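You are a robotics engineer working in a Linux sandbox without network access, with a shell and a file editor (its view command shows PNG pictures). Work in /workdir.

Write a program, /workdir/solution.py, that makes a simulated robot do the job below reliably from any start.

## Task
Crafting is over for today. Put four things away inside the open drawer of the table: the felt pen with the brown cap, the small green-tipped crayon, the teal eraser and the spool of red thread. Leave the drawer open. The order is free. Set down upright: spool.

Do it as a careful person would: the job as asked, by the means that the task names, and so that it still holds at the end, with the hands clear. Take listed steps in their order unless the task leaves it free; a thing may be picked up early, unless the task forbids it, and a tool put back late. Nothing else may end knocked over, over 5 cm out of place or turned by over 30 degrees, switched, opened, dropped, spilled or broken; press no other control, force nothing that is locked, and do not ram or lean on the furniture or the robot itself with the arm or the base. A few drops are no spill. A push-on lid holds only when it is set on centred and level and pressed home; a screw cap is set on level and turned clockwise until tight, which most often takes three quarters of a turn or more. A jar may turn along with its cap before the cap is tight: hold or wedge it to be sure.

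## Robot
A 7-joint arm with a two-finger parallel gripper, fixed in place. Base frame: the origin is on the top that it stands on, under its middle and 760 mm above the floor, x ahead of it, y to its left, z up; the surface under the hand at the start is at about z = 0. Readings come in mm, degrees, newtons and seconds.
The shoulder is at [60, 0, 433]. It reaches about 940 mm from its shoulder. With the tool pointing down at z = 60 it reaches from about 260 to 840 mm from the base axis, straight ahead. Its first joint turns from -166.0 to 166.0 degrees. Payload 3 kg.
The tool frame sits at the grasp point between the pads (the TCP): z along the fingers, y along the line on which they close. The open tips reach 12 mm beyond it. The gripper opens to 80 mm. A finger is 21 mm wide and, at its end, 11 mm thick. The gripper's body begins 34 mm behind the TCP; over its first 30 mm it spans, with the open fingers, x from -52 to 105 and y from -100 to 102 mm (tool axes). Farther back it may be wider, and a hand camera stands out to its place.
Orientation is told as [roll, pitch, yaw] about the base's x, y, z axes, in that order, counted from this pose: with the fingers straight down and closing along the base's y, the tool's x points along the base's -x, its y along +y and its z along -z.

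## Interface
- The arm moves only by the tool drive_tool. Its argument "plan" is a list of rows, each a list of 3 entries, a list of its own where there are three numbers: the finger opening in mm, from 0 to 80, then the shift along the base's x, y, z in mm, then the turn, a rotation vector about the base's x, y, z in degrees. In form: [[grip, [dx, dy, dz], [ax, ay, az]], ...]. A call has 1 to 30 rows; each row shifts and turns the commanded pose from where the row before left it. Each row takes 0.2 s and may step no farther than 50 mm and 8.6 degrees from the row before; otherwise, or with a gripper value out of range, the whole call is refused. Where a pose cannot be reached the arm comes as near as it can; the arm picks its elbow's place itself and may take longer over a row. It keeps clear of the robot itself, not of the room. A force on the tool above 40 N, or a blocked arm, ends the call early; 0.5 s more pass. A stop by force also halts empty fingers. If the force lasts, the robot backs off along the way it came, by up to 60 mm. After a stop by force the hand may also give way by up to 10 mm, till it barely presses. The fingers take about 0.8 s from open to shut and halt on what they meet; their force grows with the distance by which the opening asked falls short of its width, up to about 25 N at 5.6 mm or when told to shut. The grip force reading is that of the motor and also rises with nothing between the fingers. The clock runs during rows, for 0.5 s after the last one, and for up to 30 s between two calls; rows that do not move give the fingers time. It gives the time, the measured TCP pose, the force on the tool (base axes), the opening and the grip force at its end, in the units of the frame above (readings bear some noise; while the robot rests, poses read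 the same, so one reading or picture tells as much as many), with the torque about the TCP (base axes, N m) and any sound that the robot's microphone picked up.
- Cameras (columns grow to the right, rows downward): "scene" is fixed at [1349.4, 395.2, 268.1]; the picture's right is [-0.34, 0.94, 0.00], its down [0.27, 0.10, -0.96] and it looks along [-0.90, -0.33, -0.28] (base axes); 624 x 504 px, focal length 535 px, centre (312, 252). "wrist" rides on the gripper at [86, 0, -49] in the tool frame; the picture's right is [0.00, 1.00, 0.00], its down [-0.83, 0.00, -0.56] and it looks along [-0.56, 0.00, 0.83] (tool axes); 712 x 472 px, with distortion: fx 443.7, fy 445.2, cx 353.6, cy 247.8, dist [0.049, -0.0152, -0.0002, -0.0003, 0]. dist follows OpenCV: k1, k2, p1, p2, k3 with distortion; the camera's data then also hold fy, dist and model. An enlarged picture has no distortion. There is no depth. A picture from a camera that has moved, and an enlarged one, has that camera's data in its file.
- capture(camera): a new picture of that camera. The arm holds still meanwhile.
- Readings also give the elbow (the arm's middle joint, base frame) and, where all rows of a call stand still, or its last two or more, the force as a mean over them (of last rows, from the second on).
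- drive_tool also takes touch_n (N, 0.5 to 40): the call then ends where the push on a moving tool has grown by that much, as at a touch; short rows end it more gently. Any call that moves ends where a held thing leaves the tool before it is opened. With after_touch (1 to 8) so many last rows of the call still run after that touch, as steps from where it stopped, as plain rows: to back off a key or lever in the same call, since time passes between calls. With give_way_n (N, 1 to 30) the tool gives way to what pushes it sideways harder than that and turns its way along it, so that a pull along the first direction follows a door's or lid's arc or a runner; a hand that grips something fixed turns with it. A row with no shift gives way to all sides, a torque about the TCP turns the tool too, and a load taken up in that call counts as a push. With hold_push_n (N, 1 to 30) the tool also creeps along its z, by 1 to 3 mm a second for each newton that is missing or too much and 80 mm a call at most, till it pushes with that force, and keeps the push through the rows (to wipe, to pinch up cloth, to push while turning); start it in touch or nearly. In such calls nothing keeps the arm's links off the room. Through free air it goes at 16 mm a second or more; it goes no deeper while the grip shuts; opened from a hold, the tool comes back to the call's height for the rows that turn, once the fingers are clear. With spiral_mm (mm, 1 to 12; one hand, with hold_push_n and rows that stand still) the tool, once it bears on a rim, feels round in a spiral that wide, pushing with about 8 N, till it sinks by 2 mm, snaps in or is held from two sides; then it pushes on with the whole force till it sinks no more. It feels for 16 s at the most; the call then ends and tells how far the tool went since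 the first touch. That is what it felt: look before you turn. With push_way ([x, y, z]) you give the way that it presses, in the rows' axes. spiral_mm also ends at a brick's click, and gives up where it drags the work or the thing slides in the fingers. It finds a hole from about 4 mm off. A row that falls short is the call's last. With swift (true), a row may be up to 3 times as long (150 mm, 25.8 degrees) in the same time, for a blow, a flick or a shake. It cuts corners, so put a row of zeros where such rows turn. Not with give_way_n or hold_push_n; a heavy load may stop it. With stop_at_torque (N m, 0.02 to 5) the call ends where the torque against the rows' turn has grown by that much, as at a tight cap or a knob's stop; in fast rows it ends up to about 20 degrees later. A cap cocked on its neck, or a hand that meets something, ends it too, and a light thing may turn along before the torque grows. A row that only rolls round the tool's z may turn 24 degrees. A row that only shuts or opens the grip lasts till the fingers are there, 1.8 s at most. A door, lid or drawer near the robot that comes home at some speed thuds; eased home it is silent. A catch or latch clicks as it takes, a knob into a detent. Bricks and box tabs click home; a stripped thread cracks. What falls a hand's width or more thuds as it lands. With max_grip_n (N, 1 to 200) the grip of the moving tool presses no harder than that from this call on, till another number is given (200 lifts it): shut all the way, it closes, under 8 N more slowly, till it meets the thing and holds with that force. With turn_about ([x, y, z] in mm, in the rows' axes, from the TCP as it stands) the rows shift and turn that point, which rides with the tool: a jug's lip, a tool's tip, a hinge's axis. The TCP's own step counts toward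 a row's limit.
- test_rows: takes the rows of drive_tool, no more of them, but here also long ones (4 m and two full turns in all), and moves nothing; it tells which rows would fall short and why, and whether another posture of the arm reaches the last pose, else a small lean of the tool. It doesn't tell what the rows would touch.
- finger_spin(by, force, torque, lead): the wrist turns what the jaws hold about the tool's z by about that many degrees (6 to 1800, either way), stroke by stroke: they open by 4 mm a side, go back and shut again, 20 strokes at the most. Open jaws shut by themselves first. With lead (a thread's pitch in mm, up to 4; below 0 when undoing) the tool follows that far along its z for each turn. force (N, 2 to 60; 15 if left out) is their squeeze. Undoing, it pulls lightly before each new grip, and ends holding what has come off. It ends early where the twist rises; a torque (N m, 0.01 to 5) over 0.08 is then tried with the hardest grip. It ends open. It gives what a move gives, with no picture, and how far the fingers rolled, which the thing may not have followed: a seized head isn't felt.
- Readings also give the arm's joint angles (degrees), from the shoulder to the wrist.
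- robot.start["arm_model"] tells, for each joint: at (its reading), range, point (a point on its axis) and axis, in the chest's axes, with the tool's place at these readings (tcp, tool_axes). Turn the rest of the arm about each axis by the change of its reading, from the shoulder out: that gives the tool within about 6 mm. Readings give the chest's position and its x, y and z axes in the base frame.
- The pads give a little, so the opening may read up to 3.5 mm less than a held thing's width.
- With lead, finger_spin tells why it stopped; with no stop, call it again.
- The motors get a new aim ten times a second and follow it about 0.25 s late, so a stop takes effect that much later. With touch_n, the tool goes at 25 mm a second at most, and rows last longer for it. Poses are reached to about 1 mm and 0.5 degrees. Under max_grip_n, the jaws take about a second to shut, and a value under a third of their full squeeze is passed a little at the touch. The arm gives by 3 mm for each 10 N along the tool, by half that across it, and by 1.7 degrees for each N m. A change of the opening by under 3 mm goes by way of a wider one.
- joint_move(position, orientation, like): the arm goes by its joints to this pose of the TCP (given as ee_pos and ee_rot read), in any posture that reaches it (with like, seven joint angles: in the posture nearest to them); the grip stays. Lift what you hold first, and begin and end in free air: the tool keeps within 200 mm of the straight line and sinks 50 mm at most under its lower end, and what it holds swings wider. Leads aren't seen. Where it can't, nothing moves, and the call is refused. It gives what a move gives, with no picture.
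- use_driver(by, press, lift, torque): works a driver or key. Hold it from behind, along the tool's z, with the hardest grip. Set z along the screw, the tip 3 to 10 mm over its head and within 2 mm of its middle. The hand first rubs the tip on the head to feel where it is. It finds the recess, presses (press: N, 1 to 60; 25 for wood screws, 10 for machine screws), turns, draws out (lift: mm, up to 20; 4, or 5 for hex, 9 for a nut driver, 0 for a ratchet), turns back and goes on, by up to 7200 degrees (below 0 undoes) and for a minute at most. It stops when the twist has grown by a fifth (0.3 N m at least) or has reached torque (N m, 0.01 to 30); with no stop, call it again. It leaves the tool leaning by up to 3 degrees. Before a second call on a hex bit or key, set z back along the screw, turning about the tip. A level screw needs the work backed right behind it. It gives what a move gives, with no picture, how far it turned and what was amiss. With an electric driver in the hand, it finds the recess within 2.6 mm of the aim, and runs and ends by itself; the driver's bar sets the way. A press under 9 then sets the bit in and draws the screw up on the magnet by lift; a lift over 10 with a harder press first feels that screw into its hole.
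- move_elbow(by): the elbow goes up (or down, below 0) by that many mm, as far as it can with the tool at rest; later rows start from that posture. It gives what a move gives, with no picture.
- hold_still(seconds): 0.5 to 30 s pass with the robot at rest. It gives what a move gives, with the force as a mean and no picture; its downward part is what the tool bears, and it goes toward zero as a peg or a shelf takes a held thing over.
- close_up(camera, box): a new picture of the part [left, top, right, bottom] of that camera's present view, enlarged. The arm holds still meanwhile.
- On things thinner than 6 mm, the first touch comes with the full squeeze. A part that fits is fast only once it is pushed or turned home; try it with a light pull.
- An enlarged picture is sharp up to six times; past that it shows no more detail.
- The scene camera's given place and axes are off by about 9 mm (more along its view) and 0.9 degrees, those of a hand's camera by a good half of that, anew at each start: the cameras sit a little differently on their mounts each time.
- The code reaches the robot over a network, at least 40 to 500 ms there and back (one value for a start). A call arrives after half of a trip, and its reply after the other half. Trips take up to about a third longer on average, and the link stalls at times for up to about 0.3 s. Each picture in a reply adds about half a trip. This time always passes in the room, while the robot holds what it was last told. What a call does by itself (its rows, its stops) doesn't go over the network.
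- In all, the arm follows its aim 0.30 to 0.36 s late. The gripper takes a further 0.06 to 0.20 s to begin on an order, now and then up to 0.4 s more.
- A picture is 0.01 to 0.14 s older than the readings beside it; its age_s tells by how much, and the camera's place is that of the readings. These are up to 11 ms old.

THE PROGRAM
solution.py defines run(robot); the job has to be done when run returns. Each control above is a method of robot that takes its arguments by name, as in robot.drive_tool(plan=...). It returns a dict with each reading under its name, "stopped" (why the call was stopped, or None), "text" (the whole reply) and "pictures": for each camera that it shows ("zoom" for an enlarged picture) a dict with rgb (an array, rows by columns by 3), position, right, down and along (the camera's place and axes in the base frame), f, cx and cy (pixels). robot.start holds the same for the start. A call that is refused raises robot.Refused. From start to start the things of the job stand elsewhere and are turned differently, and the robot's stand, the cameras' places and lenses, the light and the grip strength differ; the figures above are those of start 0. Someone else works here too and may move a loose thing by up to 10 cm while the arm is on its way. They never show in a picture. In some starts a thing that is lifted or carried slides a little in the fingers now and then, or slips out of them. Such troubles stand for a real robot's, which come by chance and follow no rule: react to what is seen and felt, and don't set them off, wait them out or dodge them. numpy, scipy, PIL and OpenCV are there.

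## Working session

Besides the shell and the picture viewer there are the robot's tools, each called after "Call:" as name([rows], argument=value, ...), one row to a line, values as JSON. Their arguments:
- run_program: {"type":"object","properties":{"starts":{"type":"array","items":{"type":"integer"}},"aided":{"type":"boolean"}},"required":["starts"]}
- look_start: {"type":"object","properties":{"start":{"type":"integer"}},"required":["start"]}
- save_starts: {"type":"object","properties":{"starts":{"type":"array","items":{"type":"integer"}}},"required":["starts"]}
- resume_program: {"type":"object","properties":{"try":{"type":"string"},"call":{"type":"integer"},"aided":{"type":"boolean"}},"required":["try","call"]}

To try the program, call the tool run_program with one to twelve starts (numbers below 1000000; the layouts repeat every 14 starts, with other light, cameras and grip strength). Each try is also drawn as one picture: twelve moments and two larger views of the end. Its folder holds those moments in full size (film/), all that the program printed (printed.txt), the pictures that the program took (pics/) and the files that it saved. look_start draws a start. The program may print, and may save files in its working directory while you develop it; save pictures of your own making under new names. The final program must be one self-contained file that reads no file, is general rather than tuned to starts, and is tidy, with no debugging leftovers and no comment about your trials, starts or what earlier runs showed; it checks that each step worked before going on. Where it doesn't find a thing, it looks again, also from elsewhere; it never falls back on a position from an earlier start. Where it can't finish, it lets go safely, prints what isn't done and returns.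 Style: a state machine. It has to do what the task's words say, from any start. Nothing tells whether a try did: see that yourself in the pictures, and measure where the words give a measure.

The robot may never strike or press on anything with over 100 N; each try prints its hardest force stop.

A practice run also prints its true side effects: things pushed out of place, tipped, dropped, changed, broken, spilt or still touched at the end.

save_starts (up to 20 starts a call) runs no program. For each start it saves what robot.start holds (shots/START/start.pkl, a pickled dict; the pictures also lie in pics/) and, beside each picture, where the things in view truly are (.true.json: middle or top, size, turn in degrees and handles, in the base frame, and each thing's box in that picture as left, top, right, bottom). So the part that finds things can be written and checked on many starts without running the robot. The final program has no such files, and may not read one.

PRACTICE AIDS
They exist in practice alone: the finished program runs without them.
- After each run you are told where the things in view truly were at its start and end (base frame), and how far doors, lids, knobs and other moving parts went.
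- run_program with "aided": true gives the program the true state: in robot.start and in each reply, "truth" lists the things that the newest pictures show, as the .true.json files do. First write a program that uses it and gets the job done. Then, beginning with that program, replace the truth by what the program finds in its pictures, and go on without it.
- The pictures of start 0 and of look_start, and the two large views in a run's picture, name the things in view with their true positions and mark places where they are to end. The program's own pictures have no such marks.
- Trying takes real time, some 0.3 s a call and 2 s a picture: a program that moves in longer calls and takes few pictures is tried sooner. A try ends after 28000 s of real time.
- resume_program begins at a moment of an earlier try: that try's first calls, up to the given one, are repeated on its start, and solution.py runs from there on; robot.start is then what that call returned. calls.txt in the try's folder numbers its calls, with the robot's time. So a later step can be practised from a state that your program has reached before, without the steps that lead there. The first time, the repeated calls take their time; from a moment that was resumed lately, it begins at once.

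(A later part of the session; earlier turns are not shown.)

```bash
cd /workdir && cat src/40_things.py src/50_drawer.py
```

```text
# ---------------------------------------------------------------- the things and how they look

@dataclass(frozen=True)
class Colour:
    """A colour, told by log(R/G), log(B/G) and log brightness."""
    weights: tuple      # their mix that sets the colour off from its surroundings
    usual: float        # by how much it usually does
    faint: float        # by how much at least
    tint: tuple         # range of the green-to-magenta tint, which no lamp changes
    warmth: tuple       # range of log(R/B)
    trust: float = 1.0

    def fits(self, shades):
        """Whether the shades are of this colour. Deep shadows, lit only by the wood around, may be warmer."""
        tint, warmth = shades[..., 0] + 0.8 * shades[..., 1], shades[..., 0] - shades[..., 1]
        shadow = np.maximum(4.0 - shades[..., 2], 0)
        return ((tint > self.tint[0]) & (tint < self.tint[1])
                & (warmth > self.warmth[0]) & (warmth < self.warmth[1] + 0.4 * shadow))


GREEN = Colour((-1.0, -0.8, 0.0), 0.35, 0.16, (-2.0, -0.11), (-0.30, 0.42))
TEAL = Colour((-1.0, 0.0, 0.0), 0.50, 0.16, (-3.0, -0.14), (-3.0, -0.17))
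RED = Colour((1.0, 0.8, 0.0), 0.70, 0.25, (0.38, 3.0), (0.45, 3.0))
BROWN = Colour((1.0, 0.8, -0.1), 0.28, 0.12, (0.11, 0.46), (0.03, 0.62))
BLUE = Colour((-1.0, 0.6, 0.0), 0.16, 0.07, (-0.20, 0.03), (-0.50, 0.10))
WHITE = Colour((-0.5, 0.7, 1.0), 0.40, 0.25, (-0.15, 0.20), (-0.30, 0.40), trust=0.3)


def rod(start, end, radius, end_radius=None):
    """Corner points of a cylinder or cone along x."""
    ring = heading(np.arange(0, 360, 22.5))[:, [2, 0, 1]]
    return np.vstack([ring * radius + [start, 0, 0], ring * (end_radius or radius) + [end, 0, 0]])


def block(start, end, width, height):
    return grid([start, end], [-width / 2, width / 2], [-height / 2, height / 2])


@dataclass(frozen=True, eq=False)
class Kind:
    """What a thing is: coloured parts in a row along x; the first is the one to search for."""
    name: str
    parts: tuple
    size: tuple
    postures: tuple     # turns from lying flat in which it rests
    patch: tuple        # range of the area that its first part shows

    @property
    def corners(self):
        return np.vstack([points for _, points in self.parts])


FLAT, ON_EDGE, ON_END = (0, 0, 0), (90, 0, 0), (0, -90, 0)
PEN = Kind("felt pen", ((BROWN, rod(43, 85.5, 5.4)), (BLUE, np.vstack([rod(-83, -71, 1.2, 4.2), rod(0, 43, 4.6)]))),
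           (171, 10, 10), (FLAT,), (110, 900))
CRAYON = Kind("crayon", ((GREEN, rod(29, 46, 3.8, 1.7)), (WHITE, rod(-41, 29, 4.1)), (GREEN, rod(-46, -41, 3.8))),
              (92, 8, 8), (FLAT,), (12, 300))
ERASER = Kind("eraser", ((TEAL, block(-30, 8.5, 22.5, 12.4)), (WHITE, block(-31, -30, 22, 12)),
                         (WHITE, block(8.5, 31, 22, 12))), (62, 22, 12), (FLAT, ON_EDGE), (250, 2000))
SPOOL = Kind("spool", ((RED, rod(-18, 18, 12.7)), (WHITE, rod(18, 21.5, 14)), (WHITE, rod(-21.5, -18, 14))),
             (43, 28, 28), (ON_END, FLAT), (20, 1700))
KINDS = (PEN, CRAYON, ERASER, SPOOL)


@dataclass(frozen=True, eq=False)
class Thing:
    """A thing at a place; sureness tells from 0 to 1 how well the pictures bear it out."""
    kind: Kind
    centre: np.ndarray
    axes: np.ndarray
    sureness: float = 0.0

    def placed(self, points):
        return self.centre + points @ self.axes.T

    def moved(self, shift, rotation=(0, 0, 0)):
        return replace(self, centre=self.centre + shift, axes=cv2.Rodrigues(np.radians(rotation))[0] @ self.axes)

    def seen_from(self, pose):
        """The thing in the axes of the tool at this pose."""
        return replace(self, centre=(self.centre - pose[:3]) @ attitude(pose), axes=attitude(pose).T @ self.axes)

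    def carried_to(self, pose):
        """The thing, given in tool axes, with the tool at this pose."""
        return replace(self, centre=pose[:3] + attitude(pose) @ self.centre, axes=attitude(pose) @ self.axes)

    @property
    def bottom(self):
        return self.placed(self.kind.corners)[:, 2].min()

    @property
    def top(self):
        return self.placed(self.kind.corners)[:, 2].max()

    @property
    def width(self):
        """Its size along y: between the pads, for a thing in tool axes."""
        return np.ptp(self.placed(self.kind.corners)[:, 1])

    @property
    def on_end(self):
        return abs(self.axes[2, 0]) > 0.75

    @property
    def toppled(self):
        return self.kind is SPOOL and self.axes[2, 0] < 0.75

    @property
    def tips(self):
        """The height over its bottom to which the finger tips reach when they grip it."""
        return 17.0 if self.on_end else TIP_GAP

    def resting_on(self, level):
        return self.moved((level - self.bottom) * UP)


class Cutout:
    """The part of a view round some guesses of a thing, with the evidence for each of its colours."""

    PIXELS = 22000

    def __init__(self, view, guesses, margin=12.0):
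        self.view, self.kind = view, guesses[0].kind
        corners = np.vstack([guess.placed(self.kind.corners) for guess in guesses])
        outline = np.clip(view.pixels(corners), -20, view.size + 20)
        scale = max(view.scale(guesses[0].centre), 0.05)
        middle, size, angle = cv2.minAreaRect(outline.astype(np.float32))
        size = np.array(size) + 2 * margin / scale
        zoom = np.sqrt(self.PIXELS / size.prod())
        self.warp = cv2.getRotationMatrix2D(middle, angle, zoom)
        self.warp[:, 2] += size * zoom / 2 - middle
        size = tuple((size * zoom).astype(int))
        self.pixel = scale / zoom
        smooth = cv2.GaussianBlur(view.rgb, (0, 0), max(0.5 / zoom, 0.5))
        self.shades = shades_of(cv2.warpAffine(smooth, self.warp, size))
        self.clear = cv2.warpAffine(view.clear.view(np.uint8), self.warp, size, flags=cv2.INTER_NEAREST) > 0
        window = np.ones((int((1.7 * self.kind.size[1] + 6) / self.pixel) | 1,) * 2, np.uint8)
        self.colours, contrasts = [colour for colour, _ in self.kind.parts], {}
        for colour in set(self.colours):
            layer = self.shades @ np.float32(colour.weights)
            layer[~self.clear] = np.percentile(layer[self.clear], 30) if self.clear.any() else 0
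            contrasts[colour] = layer - cv2.morphologyEx(cv2.medianBlur(layer, 5), cv2.MORPH_OPEN, window)
        self.contrasts = [contrasts[colour] for colour in self.colours]
        self.weigh([colour.usual for colour in self.colours])

    def weigh(self, levels):
        """Sets the contrast that counts as full evidence for each part."""
        self.evidence = [np.clip(contrast / level, 0, 1) for contrast, level in zip(self.contrasts, levels)]
        self.gains = np.array([(colour.trust * (evidence - 0.5) * self.clear).ravel()
                               for colour, evidence in zip(self.colours, self.evidence)])

    def adapted(self, thing):
        """The cutout, weighed by how much each part stands out here; parts of one colour cannot differ much."""
        levels = [(colour, max(np.percentile(contrast[inside], 75), colour.faint) if inside.any() else 0.0)
                  for colour, contrast, inside in zip(self.colours, self.contrasts, self.masks(thing))]
        self.weigh([max(level, 0.6 * max(most for other, most in levels if other is colour)) or colour.usual
                    for colour, level in levels])
        return self

    def draw(self, thing):
        """The number of the part that each pixel would show."""
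        drawn = np.zeros(self.clear.shape, np.uint8)
        eye = (self.view.place - thing.centre) @ thing.axes[:, 0]
        parts = [(number, points) for number, (_, points) in enumerate(self.kind.parts, 1)]
        for number, points in sorted(parts, key=lambda p: -max(p[1][0, 0] - eye, eye - p[1][-1, 0])):
            at = self.view.pixels(thing.placed(points)) @ self.warp[:, :2].T + self.warp[:, 2]
            cv2.fillConvexPoly(drawn, cv2.convexHull((at * 16).astype(np.int32)), number, shift=4)
        return drawn

    def part_scores(self, thing):
        drawn = self.draw(thing).ravel()
        covered = np.flatnonzero(drawn)
        parts = drawn[covered] - 1
        return np.bincount(parts, self.gains[parts, covered], len(self.kind.parts))

    def score(self, thing):
        return self.part_scores(thing).sum()

    def masks(self, thing):
        """For each part, the pixels in clear view that would show it."""
        drawn = self.draw(thing)
        return [(drawn == number + 1) & self.clear for number in range(len(self.colours))]

    def area(self, mask):
        return mask.sum() * self.pixel ** 2

    def sureness(self, thing, judge=min):
        """How well the worst (or best) of the coloured parts fills its place and no more, in its own hue.

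        White parts have a lesser say, since glare looks like them.
        """
        blur = 1.0 + 2.0 * self.view.scale(thing.centre)
        outside = self.draw(thing) == 0
        past_ends = [outside & (self.draw(thing.moved(side * (blur + 5) * thing.axes[:, 0])) > 0) for side in (-1, 1)]
        marks, whiteness, whites_fit = [], 0.0, True
        for colour, evidence, inside in zip(self.colours, self.evidence, self.masks(thing)):
            if self.area(inside) < 12:
                continue
            hue = colour.fits(np.median(self.shades[inside & (evidence >= np.median(evidence[inside]))], axis=0))
            if colour is not WHITE:
                away = self.distance(inside)
                around = self.clear & (away > blur) & (away < blur + 5)
                zones = [(around, 80)] + [(around & past, 30) for past in past_ends]
                spills = [np.percentile(evidence[zone], share) for zone, share in zones if self.area(zone) > 8]
                marks.append((evidence[inside].mean() - max(spills, default=0)) * hue)
            elif self.area(inside) > 150:
                whiteness, whites_fit = evidence[inside].mean() - 0.6, whites_fit and hue
        return judge(marks, default=0.0) * (1 + whiteness / 3) * (1.0 if whites_fit else 0.3)

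    def distance(self, mask):
        return cv2.distanceTransform((~mask).view(np.uint8), cv2.DIST_L2, 3) * self.pixel


def fitted(thing, views, moves, rounds=(3.0, 1.0)):
    """The thing, moved by multiples of the given (shift, rotation) steps till it matches the views."""
    moves = [(np.array(shift, float), np.array(rotation, float)) for shift, rotation in moves]
    for size in rounds:
        cutouts = [Cutout(view, [thing]).adapted(thing) for view in views]
        best = sum(cutout.score(thing) for cutout in cutouts)
        for step in (size, size / 2, size / 4):
            for _ in range(5):
                before = best
                for (shift, rotation), sign in itertools.product(moves, (step, -step)):
                    trial = thing.moved(shift * sign, rotation * sign)
                    score = sum(cutout.score(trial) for cutout in cutouts)
                    if score > best:
                        thing, best = trial, score
                if best == before:
                    break
    marks = [Cutout(view, [thing]).adapted(thing).sureness(thing) for view in views]
    return replace(thing, sureness=float(np.mean(marks)))


def surest(things):
    return max(things, key=lambda thing: thing.sureness, default=None)


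def level_moves(thing):
    """Steps of about 1 mm that leave the thing on its support."""
    still = np.zeros(3)
    if thing.on_end:
        return [(heading(0), still), (heading(90), still)]
    along = heading(bearing(thing.axes[:, 0]))
    across, half = np.cross(UP, along), thing.kind.size[0] / 2
    swing = UP * np.degrees(1 / half)
    return [(along, still), (across, still), (across / 2, swing / 2), (across / 2, -swing / 2)]


def tracked(thing, view):
    """The thing as the view shows it, if it is still about where it was."""
    return fitted(thing, [view], level_moves(thing))


def gone(thing, view):
    """Whether the view takes in enough of the places of the thing's coloured parts, and shows none of them there."""
    cutout = Cutout(view, [thing]).adapted(thing)
    return cutout.sureness(thing, judge=max) < SURE and any(
        colour is not WHITE and cutout.area(inside) > 40 + 3 * thing.kind.size[1]
        for colour, inside in zip(cutout.colours, cutout.masks(thing)))


def headed(spool, views):
    """The spool with its x towards its top, the end with the dark hole; None if no view shows an end well."""
    votes = []
    for view in views:
        facing = (view.place - spool.centre) @ spool.axes[:, 0] / length(view.place - spool.centre)
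        end = np.copysign(spool.kind.size[0] / 2, facing)
        rings = np.array([rod(end, end, radius) for radius in (0.5, 2, 3.5, 5, 9)])
        shades, clear = view.sample(shades_of(cv2.GaussianBlur(view.rgb, (0, 0), 0.8)), spool.placed(rings))
        hole = np.median(shades[-1, :, 2]) - shades[:-1, :, 2].min()
        if abs(facing) > 0.35 and clear.all():
            votes.append(facing if hole > 0.33 else -facing)
    if not votes:
        return None
    return spool if sum(votes) > 0 else spool.moved(0, 180 * spool.axes[:, 1])


def alike(a, b):
    """Whether two things are at about one place in one posture, if perhaps end for end."""
    return (length(a.centre - b.centre) < 25 and abs(a.axes[:, 0] @ b.axes[:, 0]) > 0.9
            and abs(a.axes[2] @ b.axes[2]) > 0.9)


def distinct(things):
    """The things, the surest first, without those that are like a surer one."""
    things = sorted(things, key=lambda thing: -thing.sureness)
    return [thing for number, thing in enumerate(things) if not any(alike(thing, other) for other in things[:number])]


def share_in_view(thing, view):
    """How much of the thing's length is in the picture and not behind the fingers."""
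    ends = np.outer(np.linspace(-0.5, 0.5, 11), [thing.kind.size[0], 0, 0])
    return view.sample(view.rgb, thing.placed(ends))[1].mean()


def sightings(kind, view, supports):
    """Everything in the view that looks like the kind; supports(view, pixel) tells what it may lie on."""
    colour, points = kind.parts[0]
    patches = colour.fits(shades_of(cv2.GaussianBlur(view.rgb, (0, 0), 0.8))) & view.clear
    _, _, stats, middles = cv2.connectedComponentsWithStats(patches.view(np.uint8))
    found = []
    for area, pixel in zip(stats[1:, cv2.CC_STAT_AREA], middles[1:]):
        for level, posture in itertools.product(supports(view, pixel) if area >= 4 else [], kind.postures):
            rest = turn(posture)
            anchor = view.on_level(pixel, level - (kind.corners @ rest.T)[:, 2].min())
            if not kind.patch[0] < area * view.scale(anchor) ** 2 < kind.patch[1]:
                continue
            angles = [0.0] if posture == ON_END else np.linspace(0, 360, int(kind.size[0] * 0.6), endpoint=False)
            guesses = [Thing(kind, anchor - axes[:, 0] * points[:, 0].mean(), axes)
                       for axes in turn(np.outer(angles, UP)) @ rest]
            cutout = Cutout(view, guesses)
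            scores = np.array([cutout.part_scores(guess) for guess in guesses])
            coloured = [own is not WHITE for own, _ in kind.parts]
            tries = [guesses[n] for n in {scores.sum(1).argmax(), scores[:, coloured].sum(1).argmax()}]
            rough = surest(fitted(guess, [view], level_moves(guess), rounds=(4.0,)) for guess in tries)
            if rough.sureness > 0.05:
                found.append(fitted(rough, [view], level_moves(rough), rounds=(1.5,)))
    return distinct(thing for thing in found if thing.sureness > 0.12 and share_in_view(thing, view) == 1)


def crossing(things, views):
    """Where the lines of sight to the things meet, and by how much they miss each other."""
    ways = [(thing.centre - view.place) / length(thing.centre - view.place) for thing, view in zip(things, views)]
    across = np.array([np.eye(3) - np.outer(way, way) for way in ways])
    places = np.array([view.place for view in views])
    point = np.linalg.lstsq(across.sum(0), np.einsum("nij,nj->i", across, places), rcond=None)[0]
    return point, length(np.einsum("nij,nj->ni", across, point - places)).sum()


def agreed(seen):
    """The things, with their heights, on which two views from well apart agree; seen lists (thing, view)."""
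    def apart(pair):
        a, b = ((thing.centre - view.place) / length(thing.centre - view.place) for thing, view in pair)
        return np.degrees(np.arccos(min(a @ b, 1.0)))

    found = []
    for pair in sorted(itertools.combinations(seen, 2), key=apart, reverse=True):
        (a, b), views = zip(*pair)
        parallel = a.axes[:, 0] @ b.axes[:, 0]
        if views[0] is views[1] or apart(pair) < 19 or (abs(parallel) if a.kind is SPOOL else parallel) < 0.97:
            continue
        centre, miss = crossing((a, b), views)
        known = any(alike(thing, replace(a, centre=centre)) for thing in found)
        if miss < 7 and length(centre - a.centre) < 60 and not known:
            centre, _ = crossing([tracked(replace(a, centre=centre), view) for view in views], views)
            found.append(fitted(replace(a, centre=centre), views, level_moves(a), rounds=(1.0,)))
    return found


# ---------------------------------------------------------------- the drawer

@dataclass(frozen=True, eq=False)
class Drawer:
    """The open drawer. Its axes start at the table's edge: x out to the front panel, y to the left."""
    origin: np.ndarray
    yaw: float
    depth: float = 237.0
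    sureness: float = 0.0

    def placed(self, points):
        return self.origin + np.asarray(points, float) @ turn(self.yaw * UP).T

    def local(self, points):
        return (points - self.origin) @ turn(self.yaw * UP)

    @property
    def middle(self):
        return self.placed([(self.depth - WALL) / 2, 0, DRAWER_FLOOR])

    def over(self, points, margin=0.0):
        """Whether the points lie over the open part of the drawer's floor."""
        x, y, _ = np.moveaxis(self.local(points), -1, 0)
        return (x > margin) & (x < self.depth - WALL - margin) & (np.abs(y) < DRAWER_HALF - margin)

    def level_under(self, point):
        """The height of the table, or of the drawer's floor for a point past the table's edge."""
        return DRAWER_FLOOR if self.local(point[:3])[0] > 0 else 0.0

    def shows(self, points, eye, margin=0.0):
        """Whether points inside can be seen from there, past the walls and the table's edge."""
        def passing(height):
            return points + (eye - points) * ((height - points[..., 2]) / (eye - points)[..., 2])[..., None]
        return (self.over(passing(DRAWER_RIM), margin) & (self.local(passing(0.0))[..., 0] > margin)
                & (self.local(passing(PANEL_TOP))[..., 0] < self.depth - margin))

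    def holds(self, thing):
        """Whether the thing is inside, with all of it below the rim."""
        corners = self.local(thing.placed(thing.kind.corners))
        return bool(corners[:, 2].max() < DRAWER_RIM and corners[:, 2].min() > DRAWER_FLOOR - 15
                    and np.abs(corners[:, 1]).max() < DRAWER_HALF + 8 and corners[:, 0].max() < self.depth)

    def bears(self, thing, doubt=0.0):
        """Whether the thing rests on the table or in the drawer, or on something flat there.

        The spool is taken to stand on something only among the boards behind the table's front strip.
        """
        out = self.local(thing.centre)[0]
        highest = 21 if thing.kind is not SPOOL or (out < -FRONT_STRIP and not thing.toppled) else 6
        if self.holds(thing):
            return thing.kind is not SPOOL or thing.bottom < DRAWER_FLOOR + highest + doubt
        return out < 10 and -6 - doubt < thing.bottom < highest + doubt

    def supports(self, view, pixel):
        """The heights of the surfaces on which a thing at this pixel may lie."""
        high, low = view.on_level(pixel, 15.0), view.on_level(pixel, DRAWER_FLOOR + 15)
        on_table = self.local(high)[0] < 15 and length(high[:2]) < 1000
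        return [0.0] * bool(on_table) + [DRAWER_FLOOR] * bool(self.shows(low, view.place, -15))


def sketched_drawers(views):
    """The places where a drawer-sized piece of wood seems to stand out over the room's floor."""
    step, reach = 8.0, 1280.0
    axis = np.arange(-reach, reach, step)
    plane = grid(axis, axis, [DRAWER_RIM]).reshape(len(axis), len(axis), 3)
    warmths = [shades_of(cv2.GaussianBlur(view.rgb, (0, 0), 2)) @ np.float32([1, -1, 0]) for view in views]
    samples = np.concatenate([warmth[view.clear][::50] for warmth, view in zip(warmths, views)])
    wood = cv2.threshold(np.uint8(np.clip(samples * 200 + 60, 20, 200)), 0, 1, cv2.THRESH_OTSU)[0] / 200 - 0.3
    total, count = np.zeros((2, len(axis), len(axis)), np.float32)
    for view, warmth in zip(views, warmths):
        glare = view.rgb.max(2) > 240
        values, clear = view.sample(np.clip((warmth - wood) / 0.08, np.where(glare, 0.3, -1), 1), plane)
        total += values * clear
        count += clear
    woodiness = total / np.maximum(count, 1)

    near = np.arange(-352.0, 353.0, step)
    matches = []
    for yaw in np.arange(-180.0, 180.0, 3.0):
        x, y, _ = (grid(near, near, [0]) @ turn(yaw * UP)).T
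        front = Drawer.depth + PANEL
        inside = (x > 0) & (x < front) & (np.abs(y) < DRAWER_HALF + WALL)
        beside = (x > 0) & (x < front + 50) & (np.abs(y) < DRAWER_HALF + WALL + 50) & ~inside
        behind = (x < 0) & (x > -50) & (np.abs(y) < 330)
        pattern = inside / inside.sum() - beside / beside.sum() + 0.3 * behind / behind.sum()
        match = cv2.filter2D(woodiness, -1, np.float32(pattern).reshape(len(near), -1), borderType=cv2.BORDER_CONSTANT)
        cell = np.unravel_index(match.argmax(), match.shape)
        matches.append((match[cell], Drawer(plane[cell] * [1, 1, 0], yaw)))
    drawers = []
    for _, drawer in sorted(matches, key=lambda entry: -entry[0]):
        if all(abs(wrapped(drawer.yaw - other.yaw)) > 10 for other in drawers):
            drawers.append(drawer)
    return drawers[:8]


def fitted_drawer(drawer, views, swing, shift):
    """The drawer, turned and shifted within these limits till its outline lies on edges in the views."""
    def lines(xs, ys, z):
        points = grid(xs, ys, [z]).reshape(len(xs), len(ys), 3)
        return points if len(xs) < len(ys) else points.swapaxes(0, 1)

    outer = DRAWER_HALF + WALL - ROUNDING
    table = lines([-ROUNDING], np.linspace(-320, 320, 40), -5.0)
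    sides = lines(np.linspace(25, drawer.depth - 25, 40), [-outer, outer], DRAWER_RIM)
    front = lines([drawer.depth, drawer.depth + PANEL - ROUNDING], np.linspace(-200, 200, 40), PANEL_TOP)
    views = [view for view in views if view.sample(view.edges, drawer.placed(np.vstack([sides, front])))[1].any()]
    shifts, sideways = np.linspace(-shift, shift, 41), np.linspace(-4 * shift, 4 * shift, 161)
    results = [replace(drawer, sureness=0.0)]
    for yaw in drawer.yaw + np.linspace(-swing, swing, 25 if views else 0):
        trial, found, strengths = replace(drawer, yaw=yaw), [], []
        for group, way, steps in ((table, [1, 0, 0], shifts), (sides, [0, 1, 0], sideways), (front, [1, 0, 0], shifts)):
            points = trial.placed(group + np.outer(steps, way)[:, None, None])
            values, clear = np.array([view.sample(view.edges, points) for view in views]).swapaxes(0, 1)
            strength = ((values * clear).sum((0, 3)) / np.maximum(clear.sum((0, 3)), 20)).mean(1)
            found.append(steps[strength.argmax()])
            strengths.append(strength.max())
        results.append(Drawer(trial.placed([found[0], found[1], 0]), yaw, drawer.depth + found[2] - found[0],
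                              float(np.prod(strengths) ** (1 / 3))))
    return surest(results)


def found_drawer(views):
    """The best of the sketched drawers, fitted."""
    rough = surest(fitted_drawer(drawer, views, 8, 40) for drawer in sketched_drawers(views))
    return fitted_drawer(rough, views, 3, 20)
```

```bash
cd /workdir && cat src/60_plan.py
```

```text
# ---------------------------------------------------------------- what is in the way

@dataclass(frozen=True, eq=False)
class Box:
    """An upright block with no bottom, given by the middle of its top."""
    top: np.ndarray
    yaw: float
    half: tuple

    def gap(self, points):
        x, y, z = np.tensordot(turn(self.yaw * UP), points - self.top, (0, -1))
        return np.maximum(np.maximum(np.abs(x) - self.half[0], np.abs(y) - self.half[1]), z)


ROBOT_PLATE = Box(np.array([-25.0, 45.0, 100.0]), 0.0, (175.0, 175.0))


def box_round(thing):
    yaw = bearing(thing.axes[:, 1 if thing.on_end else 0])
    corners = (thing.placed(thing.kind.corners) - thing.centre) @ turn(yaw * UP)
    return Box(np.append(thing.centre[:2], thing.top), yaw, tuple(np.abs(corners[:, :2]).max(0)))


def furniture(drawer):
    """The table and the drawer's walls, made thick on their outer sides."""
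    thick = 400.0
    tops = [(-thick, 0, 0), (0, DRAWER_HALF + thick, DRAWER_RIM), (0, -DRAWER_HALF - thick, DRAWER_RIM),
            (drawer.depth - WALL + thick, 0, DRAWER_RIM), (drawer.depth + thick, 0, PANEL_TOP)]
    return [Box(top, drawer.yaw, (thick, thick)) for top in drawer.placed(tops)]


def clutter(drawer):
    """Whatever may stand behind the table's front strip."""
    return Box(drawer.placed([-FRONT_STRIP - 500, 0, 120]), drawer.yaw, (500.0, 2000.0))


class Litter:
    """The flat things on the drawer's floor: patches that are paler than wood, and sharp edges next to them."""

    HEIGHT = 9.0

    def __init__(self, drawer, views):
        self.drawer = drawer
        self.corner = np.array([-40.0, -DRAWER_HALF])
        xs, ys = np.arange(self.corner[0], drawer.depth), np.arange(self.corner[1], DRAWER_HALF)
        floor = drawer.placed(grid(xs, ys, [DRAWER_FLOOR + 5]).reshape(len(xs), len(ys), 3))
        window = cv2.getStructuringElement(cv2.MORPH_ELLIPSE, (29, 29))
        pale, sharp, count = np.zeros((3, len(xs), len(ys)))
        for view in views:
            rgb, clear = view.sample(view.rgb, floor)
            clear &= drawer.shows(floor, view.place, 4) & (xs < drawer.depth - WALL - 4)[:, None]
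            blueness = cv2.GaussianBlur(shades_of(rgb)[..., 1], (0, 0), 1.2)
            pale += clear * cv2.morphologyEx(np.where(clear, blueness, blueness.max()), cv2.MORPH_TOPHAT, window)
            sharp += clear * view.sample(view.edges, floor)[0]
            count += clear
        pale, sharp = pale / np.maximum(count, 1), sharp / np.maximum(count, 1)
        patches = cv2.morphologyEx((pale > 0.09).view(np.uint8), cv2.MORPH_OPEN, np.ones((3, 3), np.uint8))
        taken = (sharp > 0.7) & (cv2.distanceTransform(1 - patches, cv2.DIST_L2, 5) < 20)
        taken = cv2.morphologyEx(taken.view(np.uint8), cv2.MORPH_CLOSE, np.ones((9, 9), np.uint8))
        taken = cv2.erode(taken, None) | (patches & (pale > 0.12))
        self.distance = np.minimum(cv2.distanceTransform(1 - taken, cv2.DIST_L2, 5), 100)

    def gap(self, points):
        last = np.array(self.distance.shape) - 1
        cells = np.clip((self.drawer.local(points)[..., :2] - self.corner).astype(int), 0, last)
        return np.maximum(self.distance[cells[..., 0], cells[..., 1]], points[..., 2] - DRAWER_FLOOR - self.HEIGHT)


# Points on the hand, in tool axes
HAND = np.vstack([
    grid([-21, 0, 21], span(-103, 103, 21), [-34]),                         # the underside of its body
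    grid([-32, 32], span(-103, 103, 42), [-70, -110]),                      # its flanks
    grid([-55, -40], [-20, 0, 20], [-50, -95]),                             # the box at its side
    grid([66, 89, 112], [-20, 0, 20], [-49, -95]),                          # the camera
    heading(np.arange(0, 360, 45)) * 50 - 120 * UP,                         # the flange
    heading(np.arange(0, 360, 45)) * 75 - 175 * UP,                         # the last link
])
WRIST = heading(np.arange(0, 360, 45)) * WRIST_ASIDE - WRIST_BACK * UP      # wherever the forearm may join it


def fingers(opening):
    """Points on both fingers, in tool axes."""
    one = np.vstack([grid(span(-10.5, 10.5, 7), [0, 5.5, 11], [FINGER_TIP]),
                     grid([-10.5, 10.5], [14], [-8]), grid([-10.5, 10.5], [27], [-30])]) + [0, opening / 2, 0]
    return np.vstack([one, one * [1, -1, 1]])


def underside(thing):
    """Points on a thing, close enough together to meet whatever is in the way."""
    x, y, z = np.array(thing.kind.size) / 2
    if thing.kind is SPOOL:
        return thing.placed(np.vstack([rod(-x, x, y), rod(-x, x, y / 2)[::2]]))
    return thing.placed(grid(span(-x, x, 10), span(-y, y, 10), [-z, z]))


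def crowding(gap):
    """The cost of coming this near to a loose thing."""
    return shortfall(gap, 15) + 12 * shortfall(np.maximum(gap, 0), 4.5)


@dataclass
class Room:
    """Judges poses of the hand by how well it keeps clear of everything."""
    drawer: Drawer
    loose: list

    def cost(self, places, axes, working, level):
        """The cost of each place for a hand with these axes; its working points may touch the level below."""
        poses = pose_of(places, np.broadcast_to(axes, (len(places), 3, 3)))
        cost = strain(poses, axes)
        cost[places[:, 2] + (HAND @ axes.T)[:, 2].min() < level + 4] = np.inf
        cost[ROBOT_PLATE.gap(wrist_of(poses, axes)) < 75] = np.inf
        for box in furniture(self.drawer):
            cost[box.gap(places[:, None] + WRIST @ axes.T).min(1) < WRIST_RADIUS] = np.inf
        offsets = np.vstack([HAND, working]) @ axes.T
        fixed = [box for box in furniture(self.drawer) + [ROBOT_PLATE] if box.top[2] > level + 25]
        for obstacle in fixed + self.loose:
            left = np.flatnonzero(np.isfinite(cost))
            gap = obstacle.gap(places[left, None] + offsets).min(1)
            cost[left] += np.where(gap < 5, np.inf, 3 * shortfall(gap - 5, 15)) if obstacle in fixed else crowding(gap)
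        return poses, cost


# ---------------------------------------------------------------- where to look from, to grip and to set down

def cheapest_first(options):
    """The (cost, pose) pairs that are possible at all, in order."""
    return sorted((option for option in options if np.isfinite(option[0])), key=lambda option: option[0])


def outlook(drawer, points, distance, slant, present, used):
    """A pose from which the camera sees the points well, and from elsewhere than the views used."""
    yaw, slants, extra = grid(np.arange(-180, 180, 15), np.arange(6, 56, 7), [0, 30, 70, 130]).T
    axes = pitched(yaw, 34 - slants)
    target = points.mean(0)
    eyes = target - (distance + extra)[:, None] * (axes @ CAMERA_AXES)[..., 2]
    poses = pose_of(eyes - axes @ CAMERA_AT, axes)
    seen = (points - eyes[:, None]) @ (axes @ CAMERA_AXES)
    right, down = np.abs(seen[..., 0] / seen[..., 2]), seen[..., 1] / seen[..., 2]
    visible = (right < 0.75) & (down > -0.5) & (down < np.where(right < 0.22, 0.3, 0.46))
    if target[2] < DRAWER_RIM:
        visible &= drawer.shows(points, eyes[:, None]) | (points[:, 2] >= DRAWER_RIM)
    effort = strain(poses, axes)
    cost = (2 * effort + 6 * (1 - visible.mean(1)) + np.abs(slants - slant) / 12 + extra / 60
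            + np.abs(poses[:, 3] - present[3]) / 200)
    for view in used:
        cost += 5 * shortfall(length(eyes - view.place), 0.85 * distance)
    back = -drawer.local(poses[:, :3])[:, 0]
    cost[poses[:, 2] < np.where(back < FRONT_STRIP, LOOKING_HEIGHT, CLUTTER_HEIGHT)] = np.inf
    cost[(effort > 2) | (back > BACK_LIMIT) | (poses[:, 0] < ROBOT_PLATE.top[0] - 75)] = np.inf
    cost[ROBOT_PLATE.gap(poses[:, None, :3] + HAND @ axes.swapaxes(1, 2)).min(1) < 60] = np.inf
    return poses[cost.argmin()] if np.isfinite(cost.min()) else None


def righting_attitudes(thing):
    """Tool axes that lean steeply over a toppled thing's top: only from these can the hand right it."""
    along = thing.axes[:, 0]
    yaws = bearing(along) + np.arange(0.0, 360.0, 15.0 if thing.on_end else 180.0)
    return [(pitched(yaw, pitch), 0.0) for yaw, pitch in grid(yaws, STEEP_PITCHES) if pitch * heading(yaw) @ along > -1]


def grip_attitudes(thing):
    """Tool axes in which the fingers can shut on the thing, each with a cost."""
    along = thing.axes[:, 0]
    yaws = bearing(along) + np.arange(0.0, 360.0, {SPOOL: 15.0, ERASER: 90.0}.get(thing.kind, 180.0))
    rolls = [0, -10, 10, -20, 20] if thing.kind is SPOOL else [0, -8, 8]     # more would lift a finger over it
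    options = righting_attitudes(thing) if thing.toppled else []
    for yaw, pitch, roll in grid(yaws, [0, -10, 10, -20, 20, 30, 40], rolls):
        lengthwise, crosswise = np.abs(heading(np.array([yaw, yaw + 90])) @ along)
        unusual = DETOUR + 2 * lengthwise * crosswise if thing.toppled else 6 * crosswise
        cost = abs(pitch) / 6 + 5 * abs(roll) / max(rolls) + unusual
        options.append((turn(roll * heading(yaw)) @ pitched(yaw, pitch), cost))
    return options


def grip_shifts(thing, axes):
    """Where along the thing the fingers may take it. From an end, they pinch the spool's nearer flange."""
    _, crosswise, endways = thing.axes[:, 0] @ axes
    if thing.kind is SPOOL:
        return np.array([-16.0 * np.sign(endways) * (abs(endways) > 0.45)])
    return np.array([0.0] if abs(crosswise) > 0.5 else [0.0, -0.1, 0.1, -0.2, 0.2]) * thing.kind.size[0]


def grasps(thing, room, present, attitudes=grip_attitudes):
    """The costs and poses at which the open fingers stand round the thing, the best first."""
    first_part = thing.axes[:, 0] * thing.kind.parts[0][1][:, 0].mean()
    options = []
    for axes, awkward in attitudes(thing):
        shifts = grip_shifts(thing, axes)
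        middles = thing.centre + np.outer(shifts, thing.axes[:, 0])
        working = fingers(thing.seen_from(pose_of(thing.centre, axes)).width + GRIP_PLAY)
        height = thing.bottom + thing.tips - (working @ axes.T)[:, 2].min()
        places = middles + np.outer((height - middles[:, 2]) / axes[2, 2], axes[:, 2])
        poses, cost = room.cost(places, axes, working, thing.bottom)
        hidden = axes[:, 0] @ first_part < -1
        cost += awkward + np.abs(shifts - shifts[0]) / 15 + 0.3 * hidden + np.abs(poses[:, 3] - present[3]) / 600
        options += zip(cost, poses)
    return cheapest_first(options)


def levelled(held, rise):
    """The tool axes, as near to straight down as may be, in which a held thing's x rises by this angle.

    Where that takes a steep lean, the last of the way is left to the thing itself.
    """
    along = TOOL_DOWN @ held.axes[:, 0]
    missing = rise - np.degrees(np.arctan2(along[2], length(along[:2])))
    limit = max(abs(missing) - RIGHTS_ITSELF, -min(STEEP_PITCHES))
    return turn(np.cross(heading(bearing(along)), UP) * np.clip(missing, -limit, limit)) @ TOOL_DOWN


def first_of_each(cells):
    """The numbers of the first rows that fall into each unit cell."""
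    return np.sort(np.unique(np.floor(cells), axis=0, return_index=True)[1])


class Spots:
    """The poses, with their costs, that set a held thing down at the places in the attitudes; the best first."""

    def __init__(self, held, room, places, attitudes):
        self.held = held
        tips = fingers(held.width + RELEASE_PLAY)
        working = np.vstack([tips, underside(held)])
        found = []
        for axes, awkward in attitudes:
            bottom = (held.placed(held.kind.corners) @ axes[2]).min()
            lowest = min(bottom, (tips @ axes[2]).min())
            poses, cost = room.cost(places - lowest * UP, axes, working, places[0, 2])
            found.append(np.column_stack([cost + awkward + (bottom - lowest) / 4, poses])[np.isfinite(cost)])
        found = np.vstack(found)
        found = found[found[:, 0].argsort()]
        found = found[first_of_each(found[:, 1:5] / [10, 10, 999, 20])][:900]
        self.costs, self.poses = found[:, 0], found[:, 1:]

    @cached_property
    def points(self):
        """For each pose, the low parts of the hand and of the thing."""
        offsets = np.vstack([fingers(self.held.width + RELEASE_PLAY), underside(self.held), HAND[HAND[:, 2] > -55]])
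        return self.poses[:, None, :3] + offsets @ attitude(self.poses).swapaxes(1, 2)

    def box(self, index):
        return box_round(self.held.carried_to(self.poses[index]))

    def varied(self, count):
        """The numbers of the best poses that differ clearly from one another."""
        return first_of_each(self.poses[:, :4] / [25, 25, 999, 30])[:count]


def drawer_spots(held, room):
    """All the ways of setting the held thing on the drawer's floor."""
    drawer = room.drawer
    floor = drawer.placed(grid(span(20, drawer.depth - 30, 7), span(30 - DRAWER_HALF, DRAWER_HALF - 30, 7),
                               [DRAWER_FLOOR]))
    spins = turn(np.outer(drawer.yaw + np.arange(0.0, 360.0, 10.0), UP))
    attitudes = [(spin @ levelled(held, 90 if held.kind is SPOOL else 0), 0.0) for spin in spins]
    if held.kind is not SPOOL:
        reach_out = turn(8 * np.cross(heading(azimuth(drawer.middle)), UP))
        attitudes += [(reach_out @ axes, 1.0) for axes, _ in attitudes]
        slope = abs(held.axes[2, 0]) * held.kind.size[0]
        attitudes += [(spin @ TOOL_DOWN, slope / 8) for spin in spins if slope > 3]
    return Spots(held, room, floor, attitudes)


def usual_hold(kind):
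    """How a thing of this kind lies between the fingers, in tool axes."""
    thing = Thing(kind, np.zeros(3), turn(kind.postures[0])).resting_on(0.0)
    return thing.seen_from(raised(np.zeros(6), FINGER_TIP + thing.tips))


def best_spots(held, later, room):
    """Costs and poses for setting the held thing into the drawer, with the room left for the later kinds."""
    own = drawer_spots(held, room)
    others = [spots for spots in (drawer_spots(usual_hold(kind), room) for kind in later) if len(spots.costs)]
    options = []
    for index in own.varied(40):
        total, boxes = own.costs[index], [own.box(index)]
        for spots in others:
            costs = spots.costs + sum(crowding(box.gap(spots.points).min(1)) for box in boxes)
            total += costs.min()
            boxes.append(spots.box(costs.argmin()))
        options.append((total, own.poses[index]))
    return cheapest_first(options)


def table_spots(held, room, free):
    """Costs and poses for setting a toppled thing down near a free place on the table, the best first.

    It is righted as far as the grip allows; else it is laid so that the next grip can right it.
    """
    drawer = room.drawer
    local = drawer.local(np.vstack([place + grid([-25, 0, 25], [-25, 0, 25], [0]) for place in free]))
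    places = drawer.placed(np.minimum(local, [-70, np.inf, 0]) * [1, 1, 0])
    spins = turn(np.outer(np.arange(0.0, 360.0, 15.0), UP))
    options = []
    for rise in (90, 0, -90):
        # The hand leans out over the table's edge, where nothing is in its way.
        attitudes = [(axes, 1 + heading(drawer.yaw) @ axes[:, 2]) for axes in spins @ levelled(held, rise)]
        spots = Spots(held, room, places, attitudes)
        for index in spots.varied(120):
            pose = spots.poses[index]
            thing = held.carried_to(pose).resting_on(0.0)
            onward = [cost for cost, _ in grasps(thing, room, pose, righting_attitudes)] if thing.toppled else [0.0]
            options.append((spots.costs[index] + min(onward + [DETOUR]), pose))
        if options:
            break
    return cheapest_first(options)


def with_table_spots(options, thing, room, free):
    """The best grasps of a toppled thing that differ clearly, ranked by how well it can then be set down too."""
    varied = [options[index] for index in first_of_each([pose[3:] / 25 + 0.5 for _, pose in options])[:16]]
    return cheapest_first((cost + spot_cost, pose) for cost, pose in varied
                          for spot_cost, _ in table_spots(thing.seen_from(pose), room, free)[:1])


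def way_between(start, end, drawer):
    """Poses from start to end that keep over the table or the drawer."""
    if drawer.level_under(start) == drawer.level_under(end):
        return swept(start, end, 25)
    gates = np.tile(end, (7, 1))
    gates[:, :3] = drawer.placed(grid([-45], np.linspace(-150, 150, 7), [end[2]]))
    gates[:, 3] = azimuth(gates) + np.clip(gates[:, 3] - azimuth(gates), ROLL[0] + 1, ROLL[1] - 1)
    detour = length(gates[:, :2] - start[:2]) + length(gates[:, :2] - end[:2])
    gate = brought_in_reach(gates[(np.minimum(strain(gates, attitude(gates)), 9) + detour / 200).argmin()])
    return np.vstack([swept(start, gate, 25), swept(gate, end, 25)])
```

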